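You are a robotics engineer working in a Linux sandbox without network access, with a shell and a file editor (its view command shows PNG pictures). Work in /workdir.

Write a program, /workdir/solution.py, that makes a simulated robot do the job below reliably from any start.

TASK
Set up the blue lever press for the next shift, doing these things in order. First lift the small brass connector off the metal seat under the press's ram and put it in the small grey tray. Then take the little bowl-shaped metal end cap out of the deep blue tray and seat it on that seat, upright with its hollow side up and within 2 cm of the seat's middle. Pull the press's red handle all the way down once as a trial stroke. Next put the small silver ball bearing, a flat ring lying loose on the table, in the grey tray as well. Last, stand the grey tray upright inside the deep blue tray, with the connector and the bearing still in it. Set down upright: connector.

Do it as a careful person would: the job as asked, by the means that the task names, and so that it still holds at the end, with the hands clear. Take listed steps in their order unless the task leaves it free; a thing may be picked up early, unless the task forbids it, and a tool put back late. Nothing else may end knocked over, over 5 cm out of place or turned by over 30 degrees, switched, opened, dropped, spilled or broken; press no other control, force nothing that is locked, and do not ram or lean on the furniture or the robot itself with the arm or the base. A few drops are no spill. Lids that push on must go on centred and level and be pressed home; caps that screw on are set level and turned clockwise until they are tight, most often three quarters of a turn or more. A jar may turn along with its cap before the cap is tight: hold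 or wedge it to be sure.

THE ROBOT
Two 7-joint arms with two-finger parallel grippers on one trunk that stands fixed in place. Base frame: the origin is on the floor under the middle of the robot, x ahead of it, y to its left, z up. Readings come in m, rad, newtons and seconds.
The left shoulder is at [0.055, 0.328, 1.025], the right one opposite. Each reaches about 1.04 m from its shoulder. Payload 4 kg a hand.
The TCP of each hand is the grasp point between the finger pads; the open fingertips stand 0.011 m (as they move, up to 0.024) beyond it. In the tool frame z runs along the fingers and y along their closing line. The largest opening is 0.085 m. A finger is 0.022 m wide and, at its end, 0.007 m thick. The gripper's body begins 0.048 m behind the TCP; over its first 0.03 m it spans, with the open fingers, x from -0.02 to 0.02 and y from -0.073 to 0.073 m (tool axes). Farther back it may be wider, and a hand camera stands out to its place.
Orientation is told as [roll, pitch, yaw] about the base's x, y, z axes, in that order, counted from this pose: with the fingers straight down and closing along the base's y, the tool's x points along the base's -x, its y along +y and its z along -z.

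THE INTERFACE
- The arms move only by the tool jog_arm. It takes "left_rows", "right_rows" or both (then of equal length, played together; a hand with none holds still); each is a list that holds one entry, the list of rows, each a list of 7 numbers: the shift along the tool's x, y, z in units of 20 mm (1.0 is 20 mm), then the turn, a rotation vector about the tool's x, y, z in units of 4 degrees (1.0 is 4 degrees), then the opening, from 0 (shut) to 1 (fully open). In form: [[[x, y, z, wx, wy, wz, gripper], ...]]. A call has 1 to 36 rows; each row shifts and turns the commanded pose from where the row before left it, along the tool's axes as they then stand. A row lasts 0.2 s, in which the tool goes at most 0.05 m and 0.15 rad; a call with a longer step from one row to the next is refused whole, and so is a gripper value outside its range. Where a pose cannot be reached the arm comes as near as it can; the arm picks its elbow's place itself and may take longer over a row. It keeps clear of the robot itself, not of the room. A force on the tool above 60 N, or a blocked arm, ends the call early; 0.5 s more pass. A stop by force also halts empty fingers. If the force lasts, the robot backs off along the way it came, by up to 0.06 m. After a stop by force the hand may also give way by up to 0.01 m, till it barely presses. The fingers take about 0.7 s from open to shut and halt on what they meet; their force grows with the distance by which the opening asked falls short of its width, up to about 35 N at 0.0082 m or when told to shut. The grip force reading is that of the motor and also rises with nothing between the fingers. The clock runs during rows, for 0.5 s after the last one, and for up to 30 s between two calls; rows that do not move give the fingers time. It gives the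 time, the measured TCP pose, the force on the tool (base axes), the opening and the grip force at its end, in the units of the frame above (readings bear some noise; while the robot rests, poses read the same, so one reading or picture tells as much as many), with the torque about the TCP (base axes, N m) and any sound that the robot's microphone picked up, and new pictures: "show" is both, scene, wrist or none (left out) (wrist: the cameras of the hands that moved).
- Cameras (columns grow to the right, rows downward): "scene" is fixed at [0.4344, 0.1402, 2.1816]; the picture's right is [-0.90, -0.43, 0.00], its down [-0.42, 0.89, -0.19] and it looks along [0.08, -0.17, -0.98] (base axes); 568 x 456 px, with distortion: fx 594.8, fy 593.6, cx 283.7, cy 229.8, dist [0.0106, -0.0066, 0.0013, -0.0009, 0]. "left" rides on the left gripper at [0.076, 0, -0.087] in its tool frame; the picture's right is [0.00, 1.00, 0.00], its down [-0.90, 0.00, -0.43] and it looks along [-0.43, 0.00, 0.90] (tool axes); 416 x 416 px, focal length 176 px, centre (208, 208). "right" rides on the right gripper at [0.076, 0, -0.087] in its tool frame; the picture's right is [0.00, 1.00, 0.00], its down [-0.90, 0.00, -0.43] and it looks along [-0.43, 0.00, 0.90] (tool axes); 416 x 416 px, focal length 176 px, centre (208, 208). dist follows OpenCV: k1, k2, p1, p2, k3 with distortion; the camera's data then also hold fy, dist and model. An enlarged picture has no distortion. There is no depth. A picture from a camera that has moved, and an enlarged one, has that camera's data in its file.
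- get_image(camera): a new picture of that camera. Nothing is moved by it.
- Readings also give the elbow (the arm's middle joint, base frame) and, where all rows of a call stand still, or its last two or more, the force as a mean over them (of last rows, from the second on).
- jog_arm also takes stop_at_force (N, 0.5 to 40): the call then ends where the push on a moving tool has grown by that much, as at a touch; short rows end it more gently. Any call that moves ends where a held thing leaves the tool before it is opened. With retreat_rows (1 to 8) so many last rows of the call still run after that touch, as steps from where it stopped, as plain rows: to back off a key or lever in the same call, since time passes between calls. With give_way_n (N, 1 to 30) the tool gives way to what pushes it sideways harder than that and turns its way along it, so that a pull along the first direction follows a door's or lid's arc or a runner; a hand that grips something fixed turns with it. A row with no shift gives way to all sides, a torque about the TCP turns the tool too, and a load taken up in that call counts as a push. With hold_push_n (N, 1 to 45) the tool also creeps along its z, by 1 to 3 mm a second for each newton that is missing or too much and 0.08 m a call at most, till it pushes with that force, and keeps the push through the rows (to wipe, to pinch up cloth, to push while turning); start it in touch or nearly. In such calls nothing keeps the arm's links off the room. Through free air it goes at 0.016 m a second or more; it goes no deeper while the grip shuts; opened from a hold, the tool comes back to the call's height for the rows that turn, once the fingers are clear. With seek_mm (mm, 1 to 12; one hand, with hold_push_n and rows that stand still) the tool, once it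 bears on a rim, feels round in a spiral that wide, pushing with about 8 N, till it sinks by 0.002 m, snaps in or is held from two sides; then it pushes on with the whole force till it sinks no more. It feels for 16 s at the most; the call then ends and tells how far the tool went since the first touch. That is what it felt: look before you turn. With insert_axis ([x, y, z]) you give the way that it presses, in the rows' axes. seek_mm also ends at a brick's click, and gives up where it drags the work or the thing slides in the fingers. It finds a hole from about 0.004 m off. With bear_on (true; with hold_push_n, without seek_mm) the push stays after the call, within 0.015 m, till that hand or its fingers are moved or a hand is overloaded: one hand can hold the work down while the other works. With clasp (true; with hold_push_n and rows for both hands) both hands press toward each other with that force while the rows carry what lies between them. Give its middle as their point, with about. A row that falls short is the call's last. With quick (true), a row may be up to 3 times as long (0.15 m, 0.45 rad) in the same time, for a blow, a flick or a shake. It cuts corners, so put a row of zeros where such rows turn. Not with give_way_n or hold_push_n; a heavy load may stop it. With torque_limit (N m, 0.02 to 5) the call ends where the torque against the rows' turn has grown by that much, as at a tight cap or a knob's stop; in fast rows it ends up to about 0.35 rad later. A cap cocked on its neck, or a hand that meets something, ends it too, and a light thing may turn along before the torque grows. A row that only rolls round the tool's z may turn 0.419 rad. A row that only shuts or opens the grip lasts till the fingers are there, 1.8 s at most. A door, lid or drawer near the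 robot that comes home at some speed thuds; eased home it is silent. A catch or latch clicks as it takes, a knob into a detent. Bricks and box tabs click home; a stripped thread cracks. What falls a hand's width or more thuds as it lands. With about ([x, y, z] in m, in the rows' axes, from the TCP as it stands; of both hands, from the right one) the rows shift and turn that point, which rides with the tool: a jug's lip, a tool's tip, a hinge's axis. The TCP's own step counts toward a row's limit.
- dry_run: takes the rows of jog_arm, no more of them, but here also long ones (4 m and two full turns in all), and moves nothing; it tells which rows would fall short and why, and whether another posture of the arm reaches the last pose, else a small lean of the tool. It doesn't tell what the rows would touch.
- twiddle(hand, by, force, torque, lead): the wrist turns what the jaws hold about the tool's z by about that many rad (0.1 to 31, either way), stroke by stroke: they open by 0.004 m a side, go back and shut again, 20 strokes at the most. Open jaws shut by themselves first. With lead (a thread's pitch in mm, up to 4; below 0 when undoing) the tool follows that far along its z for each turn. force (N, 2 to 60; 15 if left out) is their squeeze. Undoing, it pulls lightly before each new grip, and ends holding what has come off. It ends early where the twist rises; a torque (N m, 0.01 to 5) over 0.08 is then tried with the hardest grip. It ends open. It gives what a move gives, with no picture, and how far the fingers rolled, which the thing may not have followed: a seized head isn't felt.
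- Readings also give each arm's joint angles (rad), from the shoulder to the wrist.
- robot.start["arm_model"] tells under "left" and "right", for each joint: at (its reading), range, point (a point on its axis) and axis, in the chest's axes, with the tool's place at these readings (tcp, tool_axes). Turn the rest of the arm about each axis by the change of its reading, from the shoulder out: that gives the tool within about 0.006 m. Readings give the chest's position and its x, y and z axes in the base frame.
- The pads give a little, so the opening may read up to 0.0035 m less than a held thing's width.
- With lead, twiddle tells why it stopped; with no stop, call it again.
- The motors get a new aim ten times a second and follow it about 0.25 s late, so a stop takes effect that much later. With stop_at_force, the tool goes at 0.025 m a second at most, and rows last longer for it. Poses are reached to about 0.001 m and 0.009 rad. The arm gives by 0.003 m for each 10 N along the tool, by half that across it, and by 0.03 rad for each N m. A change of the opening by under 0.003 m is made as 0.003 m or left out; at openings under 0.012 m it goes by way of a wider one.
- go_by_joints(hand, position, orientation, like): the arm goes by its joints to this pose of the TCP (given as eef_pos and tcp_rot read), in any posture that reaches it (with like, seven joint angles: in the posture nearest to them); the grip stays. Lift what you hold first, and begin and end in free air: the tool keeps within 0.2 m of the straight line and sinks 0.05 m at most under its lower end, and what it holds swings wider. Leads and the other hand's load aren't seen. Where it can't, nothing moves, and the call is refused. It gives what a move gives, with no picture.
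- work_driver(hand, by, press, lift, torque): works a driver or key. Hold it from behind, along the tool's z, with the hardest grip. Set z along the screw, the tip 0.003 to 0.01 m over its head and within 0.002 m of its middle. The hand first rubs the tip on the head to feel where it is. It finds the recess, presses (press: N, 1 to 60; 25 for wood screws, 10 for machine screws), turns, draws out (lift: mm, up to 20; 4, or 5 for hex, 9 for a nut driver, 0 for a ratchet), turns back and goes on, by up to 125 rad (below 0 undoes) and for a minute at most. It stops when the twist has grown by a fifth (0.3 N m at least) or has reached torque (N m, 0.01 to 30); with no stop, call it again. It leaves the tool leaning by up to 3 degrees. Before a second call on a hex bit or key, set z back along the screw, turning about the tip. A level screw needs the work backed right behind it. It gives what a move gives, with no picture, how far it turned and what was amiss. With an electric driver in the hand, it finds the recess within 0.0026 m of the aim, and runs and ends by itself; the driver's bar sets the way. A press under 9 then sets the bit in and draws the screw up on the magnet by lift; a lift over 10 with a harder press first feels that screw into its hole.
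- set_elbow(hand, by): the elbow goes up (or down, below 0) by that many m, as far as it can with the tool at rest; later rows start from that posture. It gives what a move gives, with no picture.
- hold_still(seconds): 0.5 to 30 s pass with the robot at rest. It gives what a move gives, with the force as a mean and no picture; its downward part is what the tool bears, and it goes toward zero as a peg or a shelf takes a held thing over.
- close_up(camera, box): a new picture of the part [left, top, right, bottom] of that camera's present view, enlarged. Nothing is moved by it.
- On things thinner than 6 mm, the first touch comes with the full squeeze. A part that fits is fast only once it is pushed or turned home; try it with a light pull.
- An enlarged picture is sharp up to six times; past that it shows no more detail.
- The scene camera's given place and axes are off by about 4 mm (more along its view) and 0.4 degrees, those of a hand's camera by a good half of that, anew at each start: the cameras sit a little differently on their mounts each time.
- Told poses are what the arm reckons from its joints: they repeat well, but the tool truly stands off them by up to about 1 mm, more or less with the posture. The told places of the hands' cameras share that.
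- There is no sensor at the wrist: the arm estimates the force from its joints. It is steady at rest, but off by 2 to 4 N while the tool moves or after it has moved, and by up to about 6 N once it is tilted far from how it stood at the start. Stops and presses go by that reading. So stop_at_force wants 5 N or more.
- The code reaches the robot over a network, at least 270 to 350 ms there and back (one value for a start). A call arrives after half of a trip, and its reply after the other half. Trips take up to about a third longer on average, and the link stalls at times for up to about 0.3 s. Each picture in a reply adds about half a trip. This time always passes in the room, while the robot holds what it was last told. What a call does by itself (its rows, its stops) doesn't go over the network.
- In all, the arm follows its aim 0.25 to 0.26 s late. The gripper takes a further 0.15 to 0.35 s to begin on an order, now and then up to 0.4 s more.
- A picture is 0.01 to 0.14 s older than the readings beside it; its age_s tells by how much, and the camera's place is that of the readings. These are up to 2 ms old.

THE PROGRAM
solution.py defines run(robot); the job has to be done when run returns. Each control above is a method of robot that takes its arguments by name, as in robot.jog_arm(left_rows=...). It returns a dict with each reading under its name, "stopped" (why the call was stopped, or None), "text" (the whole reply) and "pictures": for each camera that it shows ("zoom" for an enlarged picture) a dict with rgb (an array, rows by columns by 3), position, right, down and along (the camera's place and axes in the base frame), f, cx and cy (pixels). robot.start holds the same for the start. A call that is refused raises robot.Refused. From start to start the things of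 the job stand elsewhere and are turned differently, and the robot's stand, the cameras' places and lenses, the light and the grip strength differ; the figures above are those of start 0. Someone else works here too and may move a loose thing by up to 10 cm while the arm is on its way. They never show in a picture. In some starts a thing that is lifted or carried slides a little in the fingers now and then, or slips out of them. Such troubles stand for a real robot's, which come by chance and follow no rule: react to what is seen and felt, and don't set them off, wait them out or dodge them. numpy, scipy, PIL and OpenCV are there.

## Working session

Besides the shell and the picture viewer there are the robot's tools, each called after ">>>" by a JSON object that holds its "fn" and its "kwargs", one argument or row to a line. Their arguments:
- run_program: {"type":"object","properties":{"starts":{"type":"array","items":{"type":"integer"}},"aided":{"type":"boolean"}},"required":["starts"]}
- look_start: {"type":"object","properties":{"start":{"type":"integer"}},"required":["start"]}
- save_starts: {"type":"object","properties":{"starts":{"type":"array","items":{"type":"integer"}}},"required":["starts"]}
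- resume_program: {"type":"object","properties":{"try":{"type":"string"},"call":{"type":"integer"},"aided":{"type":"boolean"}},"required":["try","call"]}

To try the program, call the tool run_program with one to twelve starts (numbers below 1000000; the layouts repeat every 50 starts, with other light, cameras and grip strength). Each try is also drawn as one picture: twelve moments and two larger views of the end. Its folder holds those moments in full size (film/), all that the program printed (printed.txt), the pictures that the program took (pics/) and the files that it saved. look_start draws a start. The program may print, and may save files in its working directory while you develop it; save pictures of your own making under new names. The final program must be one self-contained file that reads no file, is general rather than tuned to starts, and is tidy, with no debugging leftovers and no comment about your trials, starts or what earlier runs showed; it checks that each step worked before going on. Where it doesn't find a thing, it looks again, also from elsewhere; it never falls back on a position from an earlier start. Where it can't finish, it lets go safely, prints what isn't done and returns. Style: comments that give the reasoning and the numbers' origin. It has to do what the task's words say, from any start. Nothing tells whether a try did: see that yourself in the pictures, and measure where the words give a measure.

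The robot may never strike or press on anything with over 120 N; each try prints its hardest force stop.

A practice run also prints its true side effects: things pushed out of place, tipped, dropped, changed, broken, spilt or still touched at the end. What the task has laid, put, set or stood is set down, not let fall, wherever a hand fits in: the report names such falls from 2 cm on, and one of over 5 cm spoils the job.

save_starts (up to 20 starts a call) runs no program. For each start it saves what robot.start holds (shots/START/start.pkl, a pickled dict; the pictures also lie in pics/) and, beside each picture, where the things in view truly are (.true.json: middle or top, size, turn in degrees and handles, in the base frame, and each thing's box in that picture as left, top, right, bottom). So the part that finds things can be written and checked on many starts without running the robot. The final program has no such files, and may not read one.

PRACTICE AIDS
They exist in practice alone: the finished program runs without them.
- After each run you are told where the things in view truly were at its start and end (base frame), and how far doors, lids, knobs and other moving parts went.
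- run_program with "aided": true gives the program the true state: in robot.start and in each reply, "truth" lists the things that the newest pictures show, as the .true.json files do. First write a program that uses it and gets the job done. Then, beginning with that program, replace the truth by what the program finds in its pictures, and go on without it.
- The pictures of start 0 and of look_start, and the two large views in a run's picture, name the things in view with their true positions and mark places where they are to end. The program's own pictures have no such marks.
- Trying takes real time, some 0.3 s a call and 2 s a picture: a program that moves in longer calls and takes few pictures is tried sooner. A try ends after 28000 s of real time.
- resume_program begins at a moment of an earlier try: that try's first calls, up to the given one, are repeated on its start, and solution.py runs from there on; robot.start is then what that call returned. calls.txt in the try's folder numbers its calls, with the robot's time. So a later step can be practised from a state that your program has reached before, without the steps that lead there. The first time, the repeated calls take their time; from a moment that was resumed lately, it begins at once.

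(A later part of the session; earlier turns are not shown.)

```bash
cd /workdir/dev; wc -l p*.py; cat mk.sh; cat p1_core.py
```

```text
  412 p1_core.py
  170 p2_rig.py
  362 p3_vision.py
  368 p4_plan.py
  357 p5_job.py
 1669 total
#!/bin/bash
cd /workdir/dev
if [ "$1" = final ]; then cat p[0-9]_*.py > ../solution.py; else cat p[0-9]_*.py x_debug.py > ../solution.py; fi
python -c "import ast;ast.parse(open('/workdir/solution.py').read())" && wc -l ../solution.py
import copy
import functools
import itertools
from collections import namedtuple

import cv2
import numpy as np
from scipy.spatial.transform import Rotation

# ---------------------------------------------------------------------------
# Sizes (m), measured on enlarged pictures of the equipment.  A place on the
# table is (x, y, yaw).  The press's own axes start at the seat's middle, with
# x running from the press's front to its back and y to the left.
# ---------------------------------------------------------------------------
TABLE_Z = 0.750
TABLE_SPAN = np.array([[-0.55, -0.35], [0.22, 0.42]])   # in the press's axes
PLATE_Z, PLATE_HALF = 0.790, (0.090, 0.150)             # the press's base plate
SEAT_Z, SEAT_HALF, POCKET_HALF, SEAT_RIM = 0.810, 0.034, 0.026, 0.005
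RAM_Z, RAM_RADIUS, RAM_FEED = 0.899, 0.011, 0.060       # feed: a radian of the lever
BEAM_LOW, BEAM_HIGH = np.array([-0.035, -0.150, 1.080]), np.array([0.065, 0.150, 1.130])
PIVOT = np.array([0.050, -0.040, 1.160])                # the lever's, axis along y
LEVER_REST = np.radians(25.6)                           # from upright
LEVER_SWEEP = np.radians(76.4)                          # till the ram bottoms in the cap
HANDLE_FROM, HANDLE_TO, HANDLE_RADIUS = 0.232, 0.322, 0.015    # along the lever

TRAY_HALF = {"blue": np.array([0.130, 0.095]), "grey": np.array([0.085, 0.065])}
TRAY_HEIGHT = {"blue": 0.110, "grey": 0.045}
TRAY_RIM, TRAY_FLOOR = 0.017, 0.007

# Round parts, as (radius, from height, to height) of each cylinder.
PART_SHAPE = {
    "connector": [(0.0115, 0.0, 0.010), (0.0055, 0.010, 0.036)],
    "cap": [(0.0235, 0.0, 0.007), (0.019, 0.007, 0.016)],
    "bearing": [(0.011, 0.0, 0.007)],
}

UP = np.array([0.0, 0.0, 1.0])
TOOL_DOWN = np.diag([-1.0, 1.0, -1.0])   # the tool's axes at zero roll, pitch and yaw
MAX_OPENING = 0.085


class Setback(Exception):
    """A step did not go as planned; the caller looks again and tries anew."""


# ---------------------------------------------------------------------------
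# Poses are 4 x 4 matrices, singly or stacked.
# ---------------------------------------------------------------------------
def unit(v):
    v = np.asarray(v, float)
    return v / np.linalg.norm(v, axis=-1, keepdims=True)


def wrap(angle, period=2 * np.pi):
    return (angle + period / 2) % period - period / 2


def turn(rotvec):
    rotvec = np.asarray(rotvec, float)
    return Rotation.from_rotvec(rotvec.reshape(-1, 3)).as_matrix().reshape(rotvec.shape + (3,))


def rotvec_of(R):
    return Rotation.from_matrix(R.reshape(-1, 3, 3)).as_rotvec().reshape(R.shape[:-1])


def pose(R=np.eye(3), p=np.zeros(3)):
    R, p = np.asarray(R, float), np.asarray(p, float)
    T = np.zeros(np.broadcast_shapes(R.shape[:-2], p.shape[:-1]) + (4, 4))
    T[..., :3, :3], T[..., :3, 3], T[..., 3, 3] = R, p, 1.0
    return T


def standing(place, z=0.0):
    """The pose of an upright thing at (x, y, yaw) with its foot at height z."""
    place = np.asarray(place, float)
    return pose(turn(place[..., 2:3] * UP), place * [1, 1, 0] + z * UP)


def place_of(T):
    return np.array([T[0, 3], T[1, 3], np.arctan2(T[1, 0], T[0, 0])])


def apply(T, points):
    return np.asarray(points, float) @ np.swapaxes(T[..., :3, :3], -1, -2) + (
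        T[..., None, :3, 3] if np.ndim(points) > 1 else T[..., :3, 3])


def shifted(T, by):
    return pose(T[..., :3, :3], T[..., :3, 3] + by)


def leaning(heading, lean, camera_up):
    """Tool axes with a level closing line and fingers that point down and toward a heading."""
    R = turn(heading * UP) @ turn([0.0, -lean, 0.0]) @ TOOL_DOWN
    return R @ np.diag([-1.0, -1.0, 1.0]) if camera_up else R


def between(A, B, step=0.02, angle=0.1):
    """Even poses on the straight way from A (left out) to B."""
    spin = rotvec_of(B[:3, :3] @ A[:3, :3].T)
    shift = B[:3, 3] - A[:3, 3]
    n = int(np.ceil(max(np.linalg.norm(shift) / step, np.linalg.norm(spin) / angle, 1e-6)))
    s = np.arange(1, n + 1)[:, None] / n
    return pose(turn(s * spin) @ A[:3, :3], A[:3, 3] + s * shift)


def through(corners, step=0.02, angle=0.1):
    legs = [between(A, B, step, angle) for A, B in zip(corners[:-1], corners[1:])]
    return np.concatenate([corners[0][None]] + legs)


def polyline(corners, spacing):
    corners = np.asarray(corners, float)
    legs = [np.linspace(a, b, int(np.linalg.norm(b - a) / spacing) + 1, endpoint=False)
            for a, b in zip(corners[:-1], corners[1:])]
    return np.concatenate(legs + [corners[-1:]])


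def rectangle(half, z):
    return np.array([[sx * half[0], sy * half[1], z]
                     for sx, sy in ((1, 1), (-1, 1), (-1, -1), (1, -1), (1, 1))])


def circle(radius, z, n):
    a = (np.arange(n) + 0.5) * 2 * np.pi / n
    return np.stack([radius * np.cos(a), radius * np.sin(a), np.full(n, z)], -1)


def box_corners(low, high):
    return np.array(list(itertools.product(*zip(low, high))))


def box_edges(low, high, spacing):
    corners = box_corners(low, high)
    return np.concatenate([polyline([a, b], spacing) for a, b in itertools.combinations(corners, 2)
                           if np.count_nonzero(a != b) == 1])


def grid(*axes):
    return np.stack(np.meshgrid(*axes, indexing="ij"), -1).reshape(-1, len(axes))


# ---------------------------------------------------------------------------
# The arm's kinematics.  Predicting the joints lets a grip be chosen so that
# the whole carry stays clear of joint limits and of the furniture.
# ---------------------------------------------------------------------------
class Arm:
    def __init__(self, model, chest):
        self.at = np.array(model["at"])
        self.limits = np.array(model["range"])
        self.points = apply(chest, model["point"])
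        self.axes = unit(model["axis"]) @ chest[:3, :3].T
        self.tool = chest @ pose(Rotation.from_matrix(np.array(model["tool_axes"]).T).as_matrix(),
                                 model["tcp"])
        cross = np.cross(np.eye(3), self.axes[:, None])
        self.cross, self.cross2 = cross, cross @ cross
        # With all joints at zero the arm stands straight up, and its axes alternate z, y, z ...
        straight, points, axes = (a[0] for a in self.forward(np.zeros((1, 7))))
        self.straight = straight[:3, :3]
        self.signs = np.sign(axes[:, 1] + axes[:, 2])
        self.shoulder = points[1]
        self.upper, self.fore = points[3, 2] - points[1, 2], points[5, 2] - points[3, 2]
        self.hand = straight[2, 3] - points[5, 2]

    def forward(self, q):
        """Tool poses, and each joint's point and axis, for rows of joint angles."""
        R, t = np.eye(3)[None], np.zeros((1, 3))
        points, axes = np.empty((2, len(q), 7, 3))
        for i in range(7):
            points[:, i], axes[:, i] = R @ self.points[i] + t, R @ self.axes[i]
            a = (q[:, i] - self.at[i])[:, None, None]
            R = R @ (np.eye(3) + np.sin(a) * self.cross[i] + (1 - np.cos(a)) * self.cross2[i])
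            t = points[:, i] - R @ self.points[i]
        return pose(R, t) @ self.tool, points, axes

    def solve(self, q, T, rounds=3):
        """Least joint motion to the pose T, which is also how jog_arm moves the elbow."""
        for _ in range(rounds):
            now, points, axes = self.forward(q)
            spin = 0.5 * np.cross(now[:, :3, :3], T[..., :3, :3], axis=-2).sum(-1)
            miss = np.concatenate([T[..., :3, 3] - now[:, :3, 3], spin], -1)
            J = np.concatenate([np.cross(axes, now[:, None, :3, 3] - points), axes], -1)
            pull = np.linalg.solve(np.swapaxes(J, 1, 2) @ J + 1e-5 * np.eye(6), miss[..., None])
            q = q + np.clip((J @ pull)[..., 0], -0.4, 0.4)
        return q, np.linalg.norm(miss, axis=-1)

    def stretch(self, T):
        """How far the wrist is from the shoulder, as a share of the straight arm."""
        wrist = T[..., :3, 3] - self.hand * T[..., :3, 2]
        return np.linalg.norm(wrist - self.shoulder, axis=-1) / (self.upper + self.fore)

    def postures(self, T):
        """Joint angles that reach T: elbow up or to a side, shoulder and wrist either way."""
        line = T[:3, 3] - self.hand * T[:3, 2] - self.shoulder
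        span = np.linalg.norm(line)
        bend = (span ** 2 - self.upper ** 2 - self.fore ** 2) / (2 * self.upper * self.fore)
        if abs(bend) >= 1:
            return np.zeros((0, 7))
        bend, along = np.arccos(bend), line / span
        rise = np.arcsin(self.fore * np.sin(bend) / span)
        out = turn(np.radians(np.arange(-75, 76, 15))[:, None] * along) @ unit(UP - along[2] * along)
        z = np.cos(rise) * along + np.sin(rise) * out
        x = np.sin(rise) * along - np.cos(rise) * out
        upper = np.stack([x, np.cross(z, x), z], -1)
        wrist = np.swapaxes(upper @ turn([0, bend, 0]), 1, 2) @ T[:3, :3] @ self.straight.T

        def both_ways(R):
            a = np.stack([np.arctan2(R[:, 1, 2], R[:, 0, 2]), np.arccos(np.clip(R[:, 2, 2], -1, 1)),
                          np.arctan2(R[:, 2, 1], -R[:, 2, 0])], -1)
            return a, wrap(a * [1, -1, 1] + [np.pi, 0, np.pi])

        q = np.concatenate([np.column_stack([a, np.full(len(a), bend), b])
                            for a in both_ways(upper) for b in both_ways(wrist)])
        q, miss = self.solve(q * self.signs, T, 5)
        return q[(miss < 1e-3) & (self.slack(q) > 0)]

    def slack(self, q):
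        return np.minimum(q - self.limits[:, 0], self.limits[:, 1] - q).min(-1)

    def track(self, q, path):
        """Joint angles (posture, step, joint) along a path, and which postures keep up with it."""
        steps, good = [], np.ones(len(q), bool)
        for T in path:
            q, miss = self.solve(q, T)
            steps.append(q)
            good &= miss < 2e-3
        return np.stack(steps, 1), good

    def balls(self, q):
        """Centres of balls of LINK_RADIUS that cover the upper arm and the forearm."""
        points = self.forward(q)[1]
        s = np.linspace(0, 1, 6)[:, None]
        return np.concatenate([points[:, None, 1] * (1 - s) + points[:, None, 3] * s,
                               points[:, None, 3] * (1 - s[1:]) + points[:, None, 5] * s[1:]], 1)


LINK_RADIUS = 0.055


# ---------------------------------------------------------------------------
# The hand's shape in tool axes, measured on pictures from the other hand.
# ---------------------------------------------------------------------------
PAD_HALF, PAD_THICK, PAD_LONG = 0.011, 0.0065, 0.0375


def tip_reach(width):
    """How far the fingertips stand beyond the TCP; they swing forward as they shut."""
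    return float(np.interp(width, [0.0, 0.020, 0.035, 0.050, 0.070, 0.085],
                           [0.0242, 0.0243, 0.0233, 0.0213, 0.0165, 0.011]))


def finger_outlines(width):
    """(y, z) corners and half width in x of one finger's pad, back, outer and inner link."""
    y, z = width / 2, tip_reach(width)
    knuckle = (0.063 + 0.12 * width, -0.068 - 0.29 * width)
    return [
        ([(y, z - PAD_LONG), (y, z), (y + PAD_THICK, z), (y + PAD_THICK, z - 0.007)], PAD_HALF),
        ([(y + PAD_THICK, z - 0.007), (y + 0.013, z - 0.010), (y + 0.013, z - 0.040)], PAD_HALF),
        ([(y, z - 0.040), (y + 0.013, z - 0.040), (y + 0.032, z - 0.046), knuckle, (0.042, -0.095)], 0.014),
        ([(y + 0.003, z - 0.045), (0.008, -0.078), (0.022, -0.085), (y + 0.016, z - 0.050)], 0.020),
    ]


def finger_points(outline, half, spacing):
    line = polyline(outline, spacing)
    return [np.column_stack([np.full(len(line), x), side * line[:, 0], line[:, 1]])
            for side in (-1, 1) for x in (-half, half)]


CAMERA_AT, CAMERA_ALONG = np.array([0.076, 0.0, -0.087]), np.array([-0.43, 0.0, 0.90])
PALM = ([-0.018, -0.030, -0.100], [0.018, 0.030, -0.048])
HAND_BODY = np.concatenate([
    box_edges(*PALM, 0.012),
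    box_edges([-0.055, -0.016, -0.122], [-0.030, 0.016, -0.085], 0.006),    # box opposite the camera
    apply(pose(turn([0, np.radians(-25.5), 0]), [0.083, 0, -0.099]),        # camera
          box_edges([-0.012, -0.016, -0.013], [0.012, 0.016, 0.013], 0.006)),
    polyline([[0.037, 0, -0.123], [0.072, 0, -0.107]], 0.006),              # its bracket
    box_edges([0.035, -0.045, -0.168], [0.081, 0.045, -0.143], 0.010),      # housing on the wrist
    circle(0.039, -0.102, 28),
])
WRIST_BALLS = np.array([[0, 0, z, 0.040] for z in np.arange(-0.135, -0.27, -0.015)] + [[0, 0, -0.31, 0.060]])


@functools.lru_cache(maxsize=32)
def hand_cloud(width):
    """Points on the fingers, which may come near a floor, and balls on all the rest."""
    parts = [np.concatenate(finger_points(*o, 0.006)) for o in finger_outlines(width)]
    rest = np.concatenate(parts[2:] + [HAND_BODY])
    return np.concatenate(parts[:2]), np.concatenate([np.column_stack([rest, np.zeros(len(rest))]), WRIST_BALLS])


def thing_cloud(name):
    if name in TRAY_HALF:
        return np.concatenate([polyline(rectangle(TRAY_HALF[name], z), 0.01) for z in (0, TRAY_HEIGHT[name])])
    return np.concatenate([circle(r, z, 12) for r, *heights in PART_SHAPE[name] for z in heights])


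def height_of(name):
    return thing_cloud(name)[:, 2].max()


def radius_of(name):
    return np.linalg.norm(thing_cloud(name)[:, :2], axis=1).max()


# ---------------------------------------------------------------------------
# Where everything stands, and how near a hand or an arm comes to it.
# ---------------------------------------------------------------------------
def box_distance(points, low, high):
    d = np.maximum(np.float32(low) - points, points - np.float32(high))
    x, y, z = d[..., 0], d[..., 1], d[..., 2]
    outside = np.sqrt(np.maximum(x, 0) ** 2 + np.maximum(y, 0) ** 2 + np.maximum(z, 0) ** 2)
    return outside + np.minimum(np.maximum(np.maximum(x, y), z), 0)


def rod_distance(points, a, b, radius):
    d, line = points - np.float32(a), np.float32(np.subtract(b, a))
    d = d - np.clip(d @ line / (line @ line), 0, 1)[..., None] * line
    return np.sqrt(np.einsum("...i,...i", d, d)) - radius


def lever_point(angle, reach):
    return PIVOT + reach * np.array([-np.sin(angle), 0.0, np.cos(angle)])


class Bench:
    """The press's pose and each loose thing's (origin at the middle of its foot)."""

    def __init__(self, press):
        self.press, self.things = press, {}
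        self.lever = LEVER_REST   # None for the hand that works it
        self.guest = None         # balls (x, y, z, radius) on the other arm while that stays at the bench

    def but(self, **changes):
        other = copy.copy(self)
        vars(other).update(changes)
        return other

    def without(self, *names):
        return self.but(things={n: T for n, T in self.things.items() if n not in names})

    def having(self, name, T):
        return self.but(things={**self.things, name: T})

    def on_table(self, points, margin=0.0):
        local = apply(np.linalg.inv(self.press), points)[..., :2]
        return np.all((local > TABLE_SPAN[0] + margin) & (local < TABLE_SPAN[1] - margin), -1)

    def level(self, spots):
        """The height of what a small thing would rest on at each of these spots."""
        def within(T, half):
            return np.all(np.abs((spots - T[:2, 3]) @ T[:2, :2]) < half, -1)

        z = np.where(within(self.press, PLATE_HALF), PLATE_Z, TABLE_Z)
        z[within(self.press, SEAT_HALF)] = SEAT_Z
        for name, half in TRAY_HALF.items():
            if name in self.things:
                z[within(self.things[name], half)] = self.things[name][2, 3] + TRAY_FLOOR
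        return z

    def distance(self, points, floors=True):
        """From each point to the nearest solid; floors are the table, the seat and the trays' bottoms."""
        def local(T):
            return (points - np.float32(T[:3, 3])) @ np.float32(T[:3, :3])

        points = np.float32(points)
        p = local(self.press)
        mirrored = np.stack([p[..., 0], np.abs(p[..., 1]), p[..., 2]], -1)
        ram_z = RAM_Z - RAM_FEED * ((self.lever or LEVER_REST) - LEVER_REST)
        found = [
            box_distance(p, (-PLATE_HALF[0], -PLATE_HALF[1], 0), (*PLATE_HALF, PLATE_Z)),
            box_distance(p, BEAM_LOW, BEAM_HIGH + 0.012 * UP),                 # with its nuts
            box_distance(p, (-0.012, -0.057, 1.1), (0.075, 0.027, 1.215)),     # head and ram's top
            rod_distance(mirrored, (0.015, 0.12, PLATE_Z), (0.015, 0.12, 1.1), 0.013),
            rod_distance(p, (0, 0, ram_z + RAM_RADIUS / 2), (0, 0, 1.1), RAM_RADIUS),
            TABLE_SPAN[1, 0] - p[..., 0],                                      # conveyor and its posts
        ]
        if self.lever:
            found.append(rod_distance(p, PIVOT, lever_point(self.lever, HANDLE_TO), HANDLE_RADIUS))
        if self.guest is not None:
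            found += [np.linalg.norm(points - ball[:3], axis=-1) - ball[3] for ball in np.float32(self.guest)]
        if floors:
            found.append(p[..., 2] - TABLE_Z - TRAY_FLOOR)
            found.append(box_distance(p, (-SEAT_HALF, -SEAT_HALF, 0), (SEAT_HALF, SEAT_HALF, SEAT_Z + SEAT_RIM)))
        for name, T in self.things.items():
            p = local(T)
            if name in TRAY_HALF:
                half = TRAY_HALF[name]
                inside = np.minimum(half[0] - np.abs(p[..., 0]), half[1] - np.abs(p[..., 1])) - TRAY_RIM
                outer = box_distance(p, (*-half, -1), (*half, TRAY_HEIGHT[name]))
                found.append(np.where(inside > 0, np.hypot(inside, np.maximum(outer, 0)), outer))
            else:
                r, top = PART_SHAPE[name][0][0], PART_SHAPE[name][-1][2]
                found.append(box_distance(p, (-r, -r, 0), (r, r, top)))
        return np.min(found, 0)

    def sight(self, eyes, points):
        """How narrowly the line of sight from each eye to its point misses everything."""
        s = np.linspace(0.2, 1.0, 12)[:, None]
        return self.distance(eyes[:, None] * s + (points[..., None, :] + 0.01 * UP) * (1 - s), False).min(1)

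    def room(self, poses, width, load=None):
        """The least gap at each tool pose; load holds points of a carried thing in tool axes."""
        fingers, rest = hand_cloud(width)
        if load is not None:
            fingers = np.concatenate([fingers, load])
        gaps = []
        for part in np.array_split(poses, len(poses) // 64 + 1):
            gaps.append(np.minimum(self.distance(apply(part, fingers), False).min(-1),
                                   (self.distance(apply(part, rest[:, :3])) - rest[:, 3]).min(-1)))
        return np.concatenate(gaps)
```

```bash
cd /workdir/dev; cat p2_rig.py
```

```text
# ---------------------------------------------------------------------------
# Moving the robot.
# ---------------------------------------------------------------------------
HANDS = ("left", "right")
TWIN = {"left": "right", "right": "left"}
JOINT_SLACK = 0.10    # rad kept from every limit, so that the arm follows the predicted path
SWING_ROOM = 0.035    # gap kept during free swings, whose path is known least well


class Rig:
    def __init__(self, robot):
        self.robot, self.state = robot, robot.start
        chest = pose(np.array(self.state["chest axes"]).T, self.state["chest position"])
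        self.arms = {h: Arm(self.state["arm_model"][h], chest) for h in HANDS}
        self.asked = {h: MAX_OPENING for h in HANDS}
        self.aim = {h: self.tool(h) for h in HANDS}   # the commanded poses, from which rows count
        # Parked, an arm is swung aside at its first joint, off the table and out of the scene camera's way.
        self.parked = {h: self.joints(h) - 1.2 * np.eye(7)[0] for h in HANDS}
        self.random = np.random.default_rng(0)

    def tool(self, hand):
        R = Rotation.from_euler("xyz", self.state[hand + "_tcp_rot"]).as_matrix() @ TOOL_DOWN
        return pose(R, self.state[hand + "_eef_pos"])

    def joints(self, hand):
        return np.array(self.state[hand + "_joint angles"])

    def opening(self, hand):
        return self.state[hand + "_opening"]

    def force(self, hand):
        return np.array(self.state[hand + "_contact_force"])

    def play(self, hand, poses, **options):
        """Runs through the poses, one a row.  Returns why it was stopped, or None."""
        for first in range(0, len(poses), 36):
            rows = []
            for T in poses[first:first + 36]:
                step = np.linalg.inv(self.aim[hand]) @ T
                rows.append([*map(float, step[:3, 3] / 0.02), *map(float, np.degrees(rotvec_of(step[:3, :3])) / 4),
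                             self.asked[hand] / MAX_OPENING])
                self.aim[hand] = T
            self.state = self.robot.jog_arm(**{hand + "_rows": [rows]}, **options)
            why = self.state["stopped"] or ("out of reach" if "out of reach" in self.state["text"] else None)
            if why:
                self.aim[hand] = self.tool(hand)
                return why
        return None

    def feel(self, hand, goal, force, step):
        """Creeps toward goal.  Returns whether something was touched on the way."""
        why = self.play(hand, between(self.aim[hand], goal, step), stop_at_force=force)
        if why and "as much as was asked" not in why:
            raise Setback(f"the {hand} hand was stopped: {why}")
        return bool(why)

    def move(self, hand, *corners, step=0.02):
        """Goes through free air by these poses."""
        for _ in range(2):
            why = self.play(hand, through([self.aim[hand], *corners], step, 4 * step)[1:])
            if why:
                raise Setback(f"the {hand} hand was stopped: {why}")
            # Poses are reached to about 1 mm.  More than that means the aim on record has drifted.
            if np.linalg.norm(self.tool(hand)[:3, 3] - corners[-1][:3, 3]) < 0.0025:
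                return
            self.aim[hand], corners = self.tool(hand), corners[-1:]

    def grip(self, hand, width):
        self.asked[hand] = float(np.clip(width, 0.0, MAX_OPENING))
        self.play(hand, [self.aim[hand]])
        return self.opening(hand)

    def body(self, hand, q):
        """Centres of balls that cover an arm with its hand, and their radii."""
        arm = self.arms[hand]
        ends = np.array([[0, 0, -0.03, 0.08], [0.03, 0, -0.12, 0.08], [0, 0, -0.21, 0.05]])
        balls = arm.balls(q)
        return (np.concatenate([balls, apply(arm.forward(q)[0], ends[:, :3])], 1),
                np.concatenate([np.full(balls.shape[1], LINK_RADIUS), ends[:, 3]]))

    def as_guest(self, hand, q):
        """An arm at these joint angles, as an obstacle for the other one."""
        centres, radii = self.body(hand, q[None])
        return np.column_stack([centres[0], radii])

    def arm_room(self, hand, q, bench):
        """For rows of joint angles: the gap to the bench and to the rest of the robot, the other arm parked."""
        centres, radii = self.body(hand, q)
        links = centres[:, 2:-3]
        gaps = [bench.distance(links).min(-1) - LINK_RADIUS,
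                1.80 - centres[..., 2].max(-1),                                    # lamps, scene camera
                (rod_distance(centres, (-0.05, 0, 0), (-0.05, 0, 2.5), 0.035) - radii).min(-1)]   # mast
        for arm in self.arms.values():                                            # the arms' own posts
            gaps.append((rod_distance(centres[:, -5:], arm.shoulder - UP, arm.shoulder, 0.055) - radii[-5:]).min(-1))
        theirs, their_radii = self.body(TWIN[hand], self.parked[TWIN[hand]][None])
        apart = np.linalg.norm(centres[:, :, None] - theirs[0], axis=-1) - radii[:, None] - their_radii
        return np.min(gaps + [apart.min((1, 2))], 0)

    def swing_room(self, hand, q, bench):
        tool_room = bench.room(self.arms[hand].forward(q)[0], self.asked[hand])
        return np.minimum(tool_room, self.arm_room(hand, q, bench))

    def route(self, hand, goal, bench):
        """Joint angles to pass through on a clear way to goal, the shortest that is found."""
        arm, start = self.arms[hand], self.joints(hand)
        ends = self.swing_room(hand, np.array([start, goal]), bench)

        def clear(a, b):
            q = np.linspace(a, b, int(np.abs(b - a).max() / 0.05) + 2)
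            # Near the two ends the gap may be as small as it is there, but has to open up.
            need = np.minimum(SWING_ROOM, np.minimum(ends[0] + 0.05 * np.abs(q - start).max(1),
                                                     ends[1] + 0.05 * np.abs(q - goal).max(1)) - 0.004)
            return all(np.all(self.swing_room(hand, q[k], bench) >= need[k])
                       for k in (slice(None, None, 6), slice(None)))

        def raised(q, by):
            q = q[None]
            for T in between(arm.forward(q)[0][0], shifted(arm.forward(q)[0][0], by)):
                nearer, miss = arm.solve(q, T)
                if miss[0] > 2e-3 or arm.slack(nearer)[0] < 0.03:
                    break
                q = nearer
            return q[0]

        def drawn_in(q):
            return raised(q, 0.15 * UP + 0.10 * unit((arm.shoulder - arm.forward(q[None])[0][0, :3, 3]) * [1, 1, 0]))

        if clear(start, goal):
            return [goal]
        firsts = [[]] + [[q] for q in [drawn_in(start)] if clear(start, q)]
        lasts = [[]] + [[q] for q in [drawn_in(goal)] if clear(q, goal)]
        middles = (start + goal) / 2 + self.random.normal(size=(400, 7)) * np.linspace(0.2, 1.3, 400)[:, None]
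        middles = middles[arm.slack(middles) > JOINT_SLACK]
        middles = middles[self.swing_room(hand, middles, bench) > 2 * SWING_ROOM]
        for middle in [[]] + [[q] for q in middles]:
            for first, last in itertools.product(firsts, lasts):
                inner = [(first or [start])[0], *middle, (last or [goal])[0]]
                if all(clear(a, b) for a, b in zip(inner[:-1], inner[1:])):
                    return first + middle + last + [goal]
        raise Setback(f"no clear way for the {hand} arm")

    def swing(self, hand, corners):
        """Goes by these joint angles, in legs short enough for go_by_joints to take them as they are."""
        for corner in corners:
            start = self.joints(hand)
            legs = int(np.ceil(np.abs(corner - start).max() / 1.0 + 1e-9))
            for q in np.linspace(start, corner, legs + 1)[1:]:
                T = self.arms[hand].forward(q[None])[0][0]
                angles = Rotation.from_matrix(T[:3, :3] @ TOOL_DOWN).as_euler("xyz")
                try:
                    self.state = self.robot.go_by_joints(hand=hand, position=T[:3, 3].tolist(),
                                                         orientation=angles.tolist(), like=q.tolist())
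                except self.robot.Refused as why:
                    raise Setback(f"the {hand} arm refused a swing: {why}")
                self.aim[hand] = T
                if self.state["stopped"] or np.abs(self.joints(hand) - q).max() > 0.25:
                    self.aim[hand] = self.tool(hand)
                    raise Setback(f"the {hand} arm did not swing as planned: {self.state['stopped']}")

    def park(self, hand, bench):
        if np.abs(self.joints(hand) - self.parked[hand]).max() > 0.3:
            self.swing(hand, self.route(hand, self.parked[hand], bench))

    def go(self, hand, goal, bench):
        """The other arm makes way first, unless it is meant to stay."""
        if bench.guest is None:
            self.park(TWIN[hand], bench)
        self.swing(hand, self.route(hand, goal, bench))
```

```bash
cd /workdir/dev; cat p3_vision.py
```

```text
# ---------------------------------------------------------------------------
# Seeing.  Every thing has a known shape, so it is found by sliding its edges
# over a picture until the contrast across them is greatest.
# ---------------------------------------------------------------------------
def ramp(x, zero, one):
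    return np.clip((x - zero) / (one - zero), 0.0, 1.0)


def colour_layer(rgb, name):
    """How much each pixel looks like a material; ratios are used, since the light varies."""
    if name == "rgb":
        return np.log(rgb + 25.0)
    r, g, b = rgb[..., 0], rgb[..., 1], rgb[..., 2]
    top = rgb.max(-1) + 15.0
    if name in ("blue", "press"):
        # Green lies 0.2 to 0.35 of the way from red to blue on the tray, 0.5 to 0.65 on the press.
        light = ramp((g - r) / np.maximum(b - r, 10.0), 0.36, 0.50)
        blue = ramp((b - r) / top, 0.15, 0.45) * ramp((b - g) / top, 0.03, 0.16)
        return blue * (light if name == "press" else 1 - light)
    if name == "grey":
        return ramp((rgb.max(-1) - rgb.min(-1)) / top, 0.50, 0.05)
    if name == "red":
        return np.clip((r - np.maximum(g, b)) / top, -0.15, 0.3) / 0.3
    if name == "brass":
        # Its sides mirror the green mat and look olive, but it never has much blue.
        return ramp((np.minimum(r, g + 20) - b) / top, -0.05, 0.22)
    return -top / 150   # "dark"


class View:
    def __init__(self, picture, shift=0.0):
        self.rgb = np.asarray(picture["rgb"], np.float32)
        self.origin = np.array(picture["position"]) + shift
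        self.axes = Rotation.from_matrix([picture[k] for k in ("right", "down", "along")]).as_matrix()
        self.focal = np.array([picture["f"], picture.get("fy", picture["f"])])
        self.centre = np.array([picture["cx"], picture["cy"]]) - 0.5   # to array indices
        self.dist = picture.get("dist")
        self.open = np.ones(self.rgb.shape[:2], np.uint8)   # 0 where something stands in the way
        self.layers = {}

    def pixels(self, points):
        p = (points - self.origin) @ self.axes.T
        xy = p[..., :2] / np.maximum(p[..., 2:], 0.01)
        if self.dist is not None:
            k1, k2, p1, p2, k3 = self.dist
            r2 = np.minimum((xy ** 2).sum(-1, keepdims=True), 2.0)
            xy = xy * (1 + r2 * (k1 + r2 * (k2 + r2 * k3)) + 2 * xy @ [[p2], [p1]]) + r2 * [p2, p1]
        return np.clip(xy * self.focal + self.centre, -1e4, 1e4)

    def scale(self, point):
        """Pixels a metre at this point."""
        return self.focal[0] / max((point - self.origin) @ self.axes[2], 0.01)

    def rays(self, pixels):
        xy = (np.asarray(pixels) - self.centre) / self.focal
        return unit(np.concatenate([xy, np.ones_like(xy[..., :1])], -1)) @ self.axes

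    def on_level(self, pixel, z):
        ray = self.rays(pixel)
        return self.origin + ray * (z - self.origin[2]) / ray[2]

    def down_to(self, z, bench):
        """This view without the pixels whose rays meet something before they come down to height z."""
        rows, columns = self.open.shape
        rays = self.rays(grid(np.arange(1.5, rows, 4), np.arange(1.5, columns, 4))[:, ::-1])
        end = (z - self.origin[2]) / np.minimum(rays[:, 2], -0.02)
        gone = np.zeros(len(rays))
        for _ in range(40):   # each ray may safely go on as far as the nearest solid is away
            on = gone < end
            gone[on] += np.maximum(bench.distance(self.origin + gone[on, None] * rays[on], False), 0) * 1.2
        free = np.uint8(gone >= end).reshape(len(np.arange(1.5, rows, 4)), -1)
        view = copy.copy(self)
        view.open = self.open & cv2.resize(free, (columns, rows), interpolation=cv2.INTER_NEAREST)
        return view

    def shows(self, points, margin=0.0):
        """Which points are in plain view, together with this much round them."""
        size = 2 * int(margin * self.scale(points.mean(0))) + 1
        inner = cv2.erode(self.open, np.ones((size, size), np.uint8), borderValue=0)
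        return self.read(inner, points[:, None])[:, 0] > 0

    def hide(self, points, margin=0.0):
        """Masks out the convex body that has these corners."""
        points = points[(points - self.origin) @ self.axes[2] > 0.01]
        if len(points) >= 3:
            hull = cv2.convexHull(np.int32(self.pixels(points)))
            cv2.fillConvexPoly(self.open, hull, 0)
            cv2.polylines(self.open, [hull], True, 0, int(min(200, 2 * margin * self.scale(points.mean(0)))) + 1)

    def layer(self, name, blur):
        blur = round(2 * np.log2(max(blur, 0.5)))
        if (name, blur) not in self.layers:
            if name not in self.layers:
                self.layers[name] = colour_layer(cv2.GaussianBlur(self.rgb, (0, 0), 0.6), name)
            self.layers[name, blur] = cv2.GaussianBlur(self.layers[name], (0, 0), 2 ** (blur / 2))
        return self.layers[name, blur]

    def read(self, image, points):
        """An image's values at rows of points; zero outside the picture."""
        at = np.float32(self.pixels(points))
        return np.concatenate([cv2.remap(image, part, None, cv2.INTER_LINEAR)
                               for part in np.array_split(at, len(at) // 30000 + 1)])

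    def contrast(self, edges, poses, width):
        """At each pose: the mean contrast across the edges (about 0 to 1), and the share in view.

        edges is a list of (layer, full contrast, points, outward directions) in the thing's axes.
        A material has to lie inside its edge; an "rgb" edge counts whichever side is brighter.
        """
        total, seen, count = 0.0, 0.0, 0
        blur = 0.6 * width * self.scale(apply(poses[0], edges[0][2].mean(0)))
        for name, full, at, out in edges:
            def change(way):
                ends = [apply(poses, at + side * width * way) for side in (-1, 1)]
                return self.read(self.layer(name, blur), ends[0]) - self.read(self.layer(name, blur), ends[1]), ends

            step, (inner, outer) = change(out)
            if name == "rgb":   # an edge that crosses the expected one does not count
                lengthwise = change(unit(np.cross(out, at - apply(np.linalg.inv(poses[0]), self.origin))))[0]
                step = np.maximum(np.abs(step).mean(-1) - 2 * np.abs(lengthwise).mean(-1), 0)
            visible = self.read(self.open, inner) & self.read(self.open, outer)
            total = total + (visible * step / (np.abs(step) + full)).sum(-1)
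            seen, count = seen + visible.sum(-1), count + len(at)
        # A few edges that happen to be in view must not make a good score by themselves.
        return total / np.maximum(seen, 0.45 * count), seen / count


def line_edge(corners, spacing):
    """Points on a level outline that runs anticlockwise, and the directions out of it."""
    line = polyline(corners, spacing)
    return (line[1:] + line[:-1]) / 2, unit(np.cross(np.diff(line, axis=0), UP))


def ring_edge(radius, z, n=32):
    return circle(radius, z, n), circle(1.0, 0.0, n)


def unhidden(view, T, outlines, profile, spacing):
    """Those points on a turned part's outlines that the part itself does not hide, and the directions across them.

    profile is the part's half section, as (radius, height) corners.
    """
    eye = apply(np.linalg.inv(T), view.origin)
    at, out = map(np.concatenate, zip(*(line_edge([*line, line[0]], spacing) for line in outlines)))
    sight = unit(eye - at)
    ray = at[:, None] + np.arange(0.0015, 0.04, 0.001)[:, None] * sight[:, None]
    r, z = np.hypot(ray[..., :1], ray[..., 1:2]), ray[..., 2:]
    (r0, z0), (r1, z1) = np.transpose(profile), np.roll(profile, 1, 0).T
    crossings = ((z0 > z) != (z1 > z)) & (r < r0 + (z - z0) * (r1 - r0) / (z1 - z0 + 1e-12))
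    bare = ~np.any(crossings.sum(-1) % 2, 1)
    return at[bare], unit(np.cross(np.cross(UP, out), sight))[bare]


def silhouette(view, T, bodies, spacing):
    """The outline of a union of convex bodies at pose T, as this view sees it."""
    eye = apply(np.linalg.inv(T), view.origin)
    facing = unit(np.concatenate(bodies).mean(0) - eye)
    across = np.linalg.svd(facing[None])[2][1:]

    def flat(points):
        return np.float32(1000 * (points - eye) @ across.T / ((points - eye) @ facing)[:, None])

    hulls = [body[cv2.convexHull(flat(body), returnPoints=False)[:, 0]] for body in bodies]
    at, out = [], []
    for hull in hulls:
        line = polyline([*hull, hull[0]], spacing)
        middle = (line[1:] + line[:-1]) / 2
        normal = unit(np.cross(np.diff(line, axis=0), middle - eye))
        normal *= np.sign(((middle - hull.mean(0)) * normal).sum(-1, keepdims=True))
        bare = np.array([all(cv2.pointPolygonTest(flat(other), p.tolist(), False) < 0
                             for other in hulls if other is not hull)
                         for p in flat(middle + 0.3 * spacing * normal)])
        at.append(middle[bare])
        out.append(normal[bare])
    return np.concatenate(at), np.concatenate(out)


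PRESS_BODIES = [box_corners((-PLATE_HALF[0], -PLATE_HALF[1], TABLE_Z), (*PLATE_HALF, PLATE_Z)),
                box_corners(BEAM_LOW, BEAM_HIGH),
                box_corners((0.030, -0.025, BEAM_HIGH[2]), (0.070, 0.025, 1.185))]
CAP_PROFILE = [(0.024, 0.004), (0.024, 0.0063), (0.0198, 0.0078), (0.0181, 0.016), (0.0131, 0.016), (0.0108, 0.0136),
               (0.0108, 0.009), (0.0, 0.009), (0.0, 0.004)]
HEXAGON, BARB_TIP = circle(0.012, 0.0105, 6), circle(0.004, 0.036, 12)
CONNECTOR_BODIES = [np.concatenate([HEXAGON, HEXAGON * [1, 1, 0]]),
                    np.concatenate([circle(0.0057, 0.0105, 12), circle(0.0057, 0.031, 12), BARB_TIP])]
BARB_PROFILE = [(0.0057, 0.0), (0.0057, 0.031), (0.004, 0.036), (0.0, 0.036), (0.0, 0.0)]
HANDLE_BODY = apply(pose(turn([0, -LEVER_REST, 0]), PIVOT),
                    np.concatenate([circle(HANDLE_RADIUS, z, 12) for z in (HANDLE_FROM, HANDLE_TO)]))


def tray_body(name):
    return box_corners((*-TRAY_HALF[name], 0.003), (*TRAY_HALF[name], TRAY_HEIGHT[name]))


def edges_of(name, view, T):
    """The edges by which a thing at about the pose T is known."""
    if name == "press":
        return [("press", 0.3, *silhouette(view, T, PRESS_BODIES, 0.015)),
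                ("red", 0.3, *silhouette(view, T, [HANDLE_BODY], 0.015))]
    if name == "seat":
        # The rim's top mirrors the ceiling and is grey; its sides mirror the blue plate.
        outer, inner = (line_edge(rectangle([h, h], SEAT_Z + SEAT_RIM), 0.004) for h in (SEAT_HALF, POCKET_HALF))
        return [("grey", 0.3, *outer), ("rgb", 0.2, *outer), ("rgb", 0.2, *inner)]
    if name in TRAY_HALF:
        half, top = TRAY_HALF[name], TRAY_HEIGHT[name]
        return [(name, 0.15, *silhouette(view, T, [tray_body(name)], half[1] / 7)),
                ("rgb", 0.15, *line_edge(rectangle(half, top), half[1] / 4)),
                ("rgb", 0.15, *line_edge(rectangle(half - TRAY_RIM, top), half[1] / 4))]
    if name == "cap":
        return [("rgb", 0.15, *unhidden(view, T, [circle(r, z, 24) for r, z in CAP_PROFILE[:6]], CAP_PROFILE, 1.0))]
    if name == "bearing":
        seal, bore = ring_edge(0.0088, 0.007, 16), ring_edge(0.0056, 0.007, 16)
        return [("red", 0.2, *seal), ("red", 0.2, bore[0], -bore[1]), ("rgb", 0.3, *ring_edge(0.011, 0.007, 16))]
    # The connector's sides mirror the mat; only what faces up is sure to look like brass.
    tops = unhidden(view, T, [HEXAGON, BARB_TIP], BARB_PROFILE, 0.003)
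    return [("brass", 0.3, *tops), ("rgb", 0.15, *tops), ("rgb", 0.15, *silhouette(view, T, CONNECTOR_BODIES, 0.003))]


# For each thing: the width of the first, coarse search step, and the arm on which a turn acts (0: round).
SEARCH = {"press": (0.012, 0.15), "seat": (0.002, 0.0), "blue": (0.008, 0.13),
          "grey": (0.006, 0.085), "cap": (0.002, 0.0), "bearing": (0.0015, 0.0), "connector": (0.002, 0.012)}


def nudged(T, steps):
    """T shifted on the level and turned about its own foot by rows of (dx, dy, dyaw)."""
    return pose(turn(steps[:, 2:3] * UP) @ T[:3, :3], T[:3, 3] + steps * [1, 1, 0])


def polish(view, name, T, width):
    """Climbs from T to the best fit with ever finer steps; gives the pose, its score and share in view."""
    arm = SEARCH[name][1]
    near = np.arange(-2, 3) / 2
    # A round part's rings lie close together, so the search reaches past the next one.
    steps = grid(near, near, near / arm) if arm else grid(*[np.arange(-12, 13) / 2] * 2, [0.0])
    finest = max(1.2 / view.scale(T[:3, 3]), SEARCH[name][0] / 5)
    width = max(width, finest)
    while True:
        edges = edges_of(name, view, T)
        for stride in (width, width / 2) if width > finest else (width, width / 2, width / 4):
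            poses = nudged(T, steps * stride)
            score, seen = view.contrast(edges, poses, width)
            T = poses[score.argmax()]
        if width <= finest:
            return T, score.max(), seen[score.argmax()]
        width = max(width / 2, finest)


def search(view, name, spots, turns, tries=4):
    """The best fit of a thing, starting from any of these spots in any of these turns."""
    if not len(spots):
        return None, 0.0, 0.0
    width = max(SEARCH[name][0], 1.0 / view.scale(spots.mean(0)))
    poses, scores = [], []
    for R in turns:
        edges = edges_of(name, view, shifted(R, spots.mean(0)))
        poses.append(shifted(R, spots))
        scores += [view.contrast(edges, part, width)[0] for part in np.array_split(poses[-1], len(spots) // 5000 + 1)]
    poses, scores, fits = np.concatenate(poses), np.concatenate(scores), []
    while len(fits) < tries and scores.max() > -1:
        T = poses[scores.argmax()]
        fits.append(polish(view, name, T, width))
        # The next try starts from a different hill.
        scores[(np.linalg.norm(poses[:, :3, 3] - T[:3, 3], axis=1) < 2.5 * width)
               & (np.abs(poses[:, :3, 0] @ T[:3, 0]) > 0.95)] = -1
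    return max(fits, key=lambda fit: fit[1])


def disc(centre, radius, step):
    line = np.arange(-int(radius / step), int(radius / step) + 1) * step
    offsets = grid(line, line, [0.0])
    return centre + offsets[np.linalg.norm(offsets, axis=1) <= radius]


def yawed(degrees):
    return standing(np.radians(degrees)[:, None] * UP)


def find_press(view):
    """The press is the largest light blue patch; it faces the robot to within a right angle."""
    count, labels, stats, centres = cv2.connectedComponentsWithStats(np.uint8(view.layer("press", 3) > 0.4))
    fits = [(None, 0.0, 0.0)]
    for i in 1 + np.argsort(-stats[1:, cv2.CC_STAT_AREA])[:2]:
        guess = view.on_level(centres[i], (PLATE_Z + BEAM_HIGH[2]) / 2) * [1, 1, 0]
        turns = yawed(np.degrees(np.arctan2(guess[1], guess[0])) + np.arange(-90, 91, 6))
        fits.append(search(view, "press", disc(guess, 0.15, 0.015), turns))
    return max(fits, key=lambda fit: fit[1])


def find_thing(view, name, spots):
    """Searches only those spots where the thing's colour shows."""
    layer, size, least = {"blue": ("blue", 0.04, 0.3), "grey": ("grey", 0.025, 0.4), "cap": ("grey", 0.010, 0.3),
                          "bearing": ("red", 0.004, -0.35), "connector": ("brass", 0.004, 0.2)}[name]
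    if len(spots):
        points = spots + height_of(name) / 2 * UP
        colour = view.read(view.layer(layer, size * view.scale(points.mean(0))), points[:, None])[:, 0]
        spots = spots[colour > least]
    turns = np.arange(0, 180, 6) if name in TRAY_HALF else np.arange(0, 60, 15) if name == "connector" else np.zeros(1)
    return search(view, name, spots, yawed(turns))


def mount_error(view, tool):
    """Where a hand's camera truly sits against its told place (tool axes), from the open fingertips."""
    y, z, at, out = 0.0430, 0.0105, [], []
    lines = [([[PAD_HALF, y, z], [-PAD_HALF, y, z], [-PAD_HALF, y, z - 0.030]], [0, -1, 0]),
             ([[PAD_HALF, y + 0.006, z], [PAD_HALF, y, z]], [0.8, 0, 0.6])]
    for (corners, outward), side in itertools.product(lines, ([1, 1, 1], [1, -1, 1])):
        at.append(polyline(corners, 0.0012)[1:-1] * side)
        out.append(np.tile(np.multiply(outward, side), (len(at[-1]), 1)))
    edges = [("dark", 0.4, np.concatenate(at), np.concatenate(out))]
    best, near = np.zeros(3), np.arange(-4, 5)
    for width, stride in ((0.003, 0.0015), (0.0015, 0.0007), (0.0007, 0.0003), (0.0007, 0.0001)):
        steps = best + grid(near, near, near) * stride
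        best = steps[view.contrast(edges, tool @ pose(p=steps), width)[0].argmax()]
    return -best


class Eyes:
    """Takes pictures, corrected for how the cameras sit and masked where the robot is in the way."""

    def __init__(self, rig):
        self.rig = rig
        self.first = {camera: View(picture) for camera, picture in rig.state["pictures"].items()}
        self.first_tool = {hand: rig.tool(hand) for hand in HANDS}
        self.mount = {hand: np.zeros(3) for hand in HANDS}
        self.scene_shift = np.zeros(3)
        for hand in HANDS:
            tips = View(self.picture(hand, rig.tool(hand)[:3, 3], 0.06))
            self.mount[hand] = mount_error(tips, rig.tool(hand))

    def picture(self, camera, centre=None, radius=0.0):
        """The camera's whole view, or an enlargement that takes in a ball round centre."""
        if centre is not None:
            lens = self.first[camera]
            if camera in HANDS:
                centre = apply(self.first_tool[camera] @ np.linalg.inv(self.rig.tool(camera)), centre)
            size = np.array(lens.open.shape[::-1])
            half = size * max(radius * lens.scale(centre) / size.min(), 1 / 12)   # sharp up to six times
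            if half[0] < 0.45 * size[0]:
                middle = np.clip(lens.pixels(centre), half, size - half)
                box = np.round([*(middle - half), *(middle + half)]).astype(int).tolist()
                return self.rig.robot.close_up(camera=camera, box=box)["pictures"]["zoom"]
        return self.rig.robot.get_image(camera=camera)["pictures"][camera]

    def view(self, camera, centre=None, radius=0.0):
        rig, picture = self.rig, self.picture(camera, centre, radius)
        if camera == "scene":
            view = View(picture, self.scene_shift)
            for hand in HANDS:
                centres, radii = rig.body(hand, rig.joints(hand)[None])
                for ball, r in zip(centres[0], radii):
                    cv2.circle(view.open, np.int32(view.pixels(ball)).tolist(), int(r * view.scale(ball)), 0, -1)
            return view
        tool = rig.tool(camera)
        view = View(picture, tool[:3, :3] @ self.mount[camera])
        view.hide(apply(tool, box_corners(*PALM)))
        for outline, half in finger_outlines(rig.opening(camera)):
            sides = finger_points(outline, half, 1.0)
            for finger in (sides[:2], sides[2:]):
                view.hide(apply(tool, np.concatenate(finger)), 0.001)
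        return view
```

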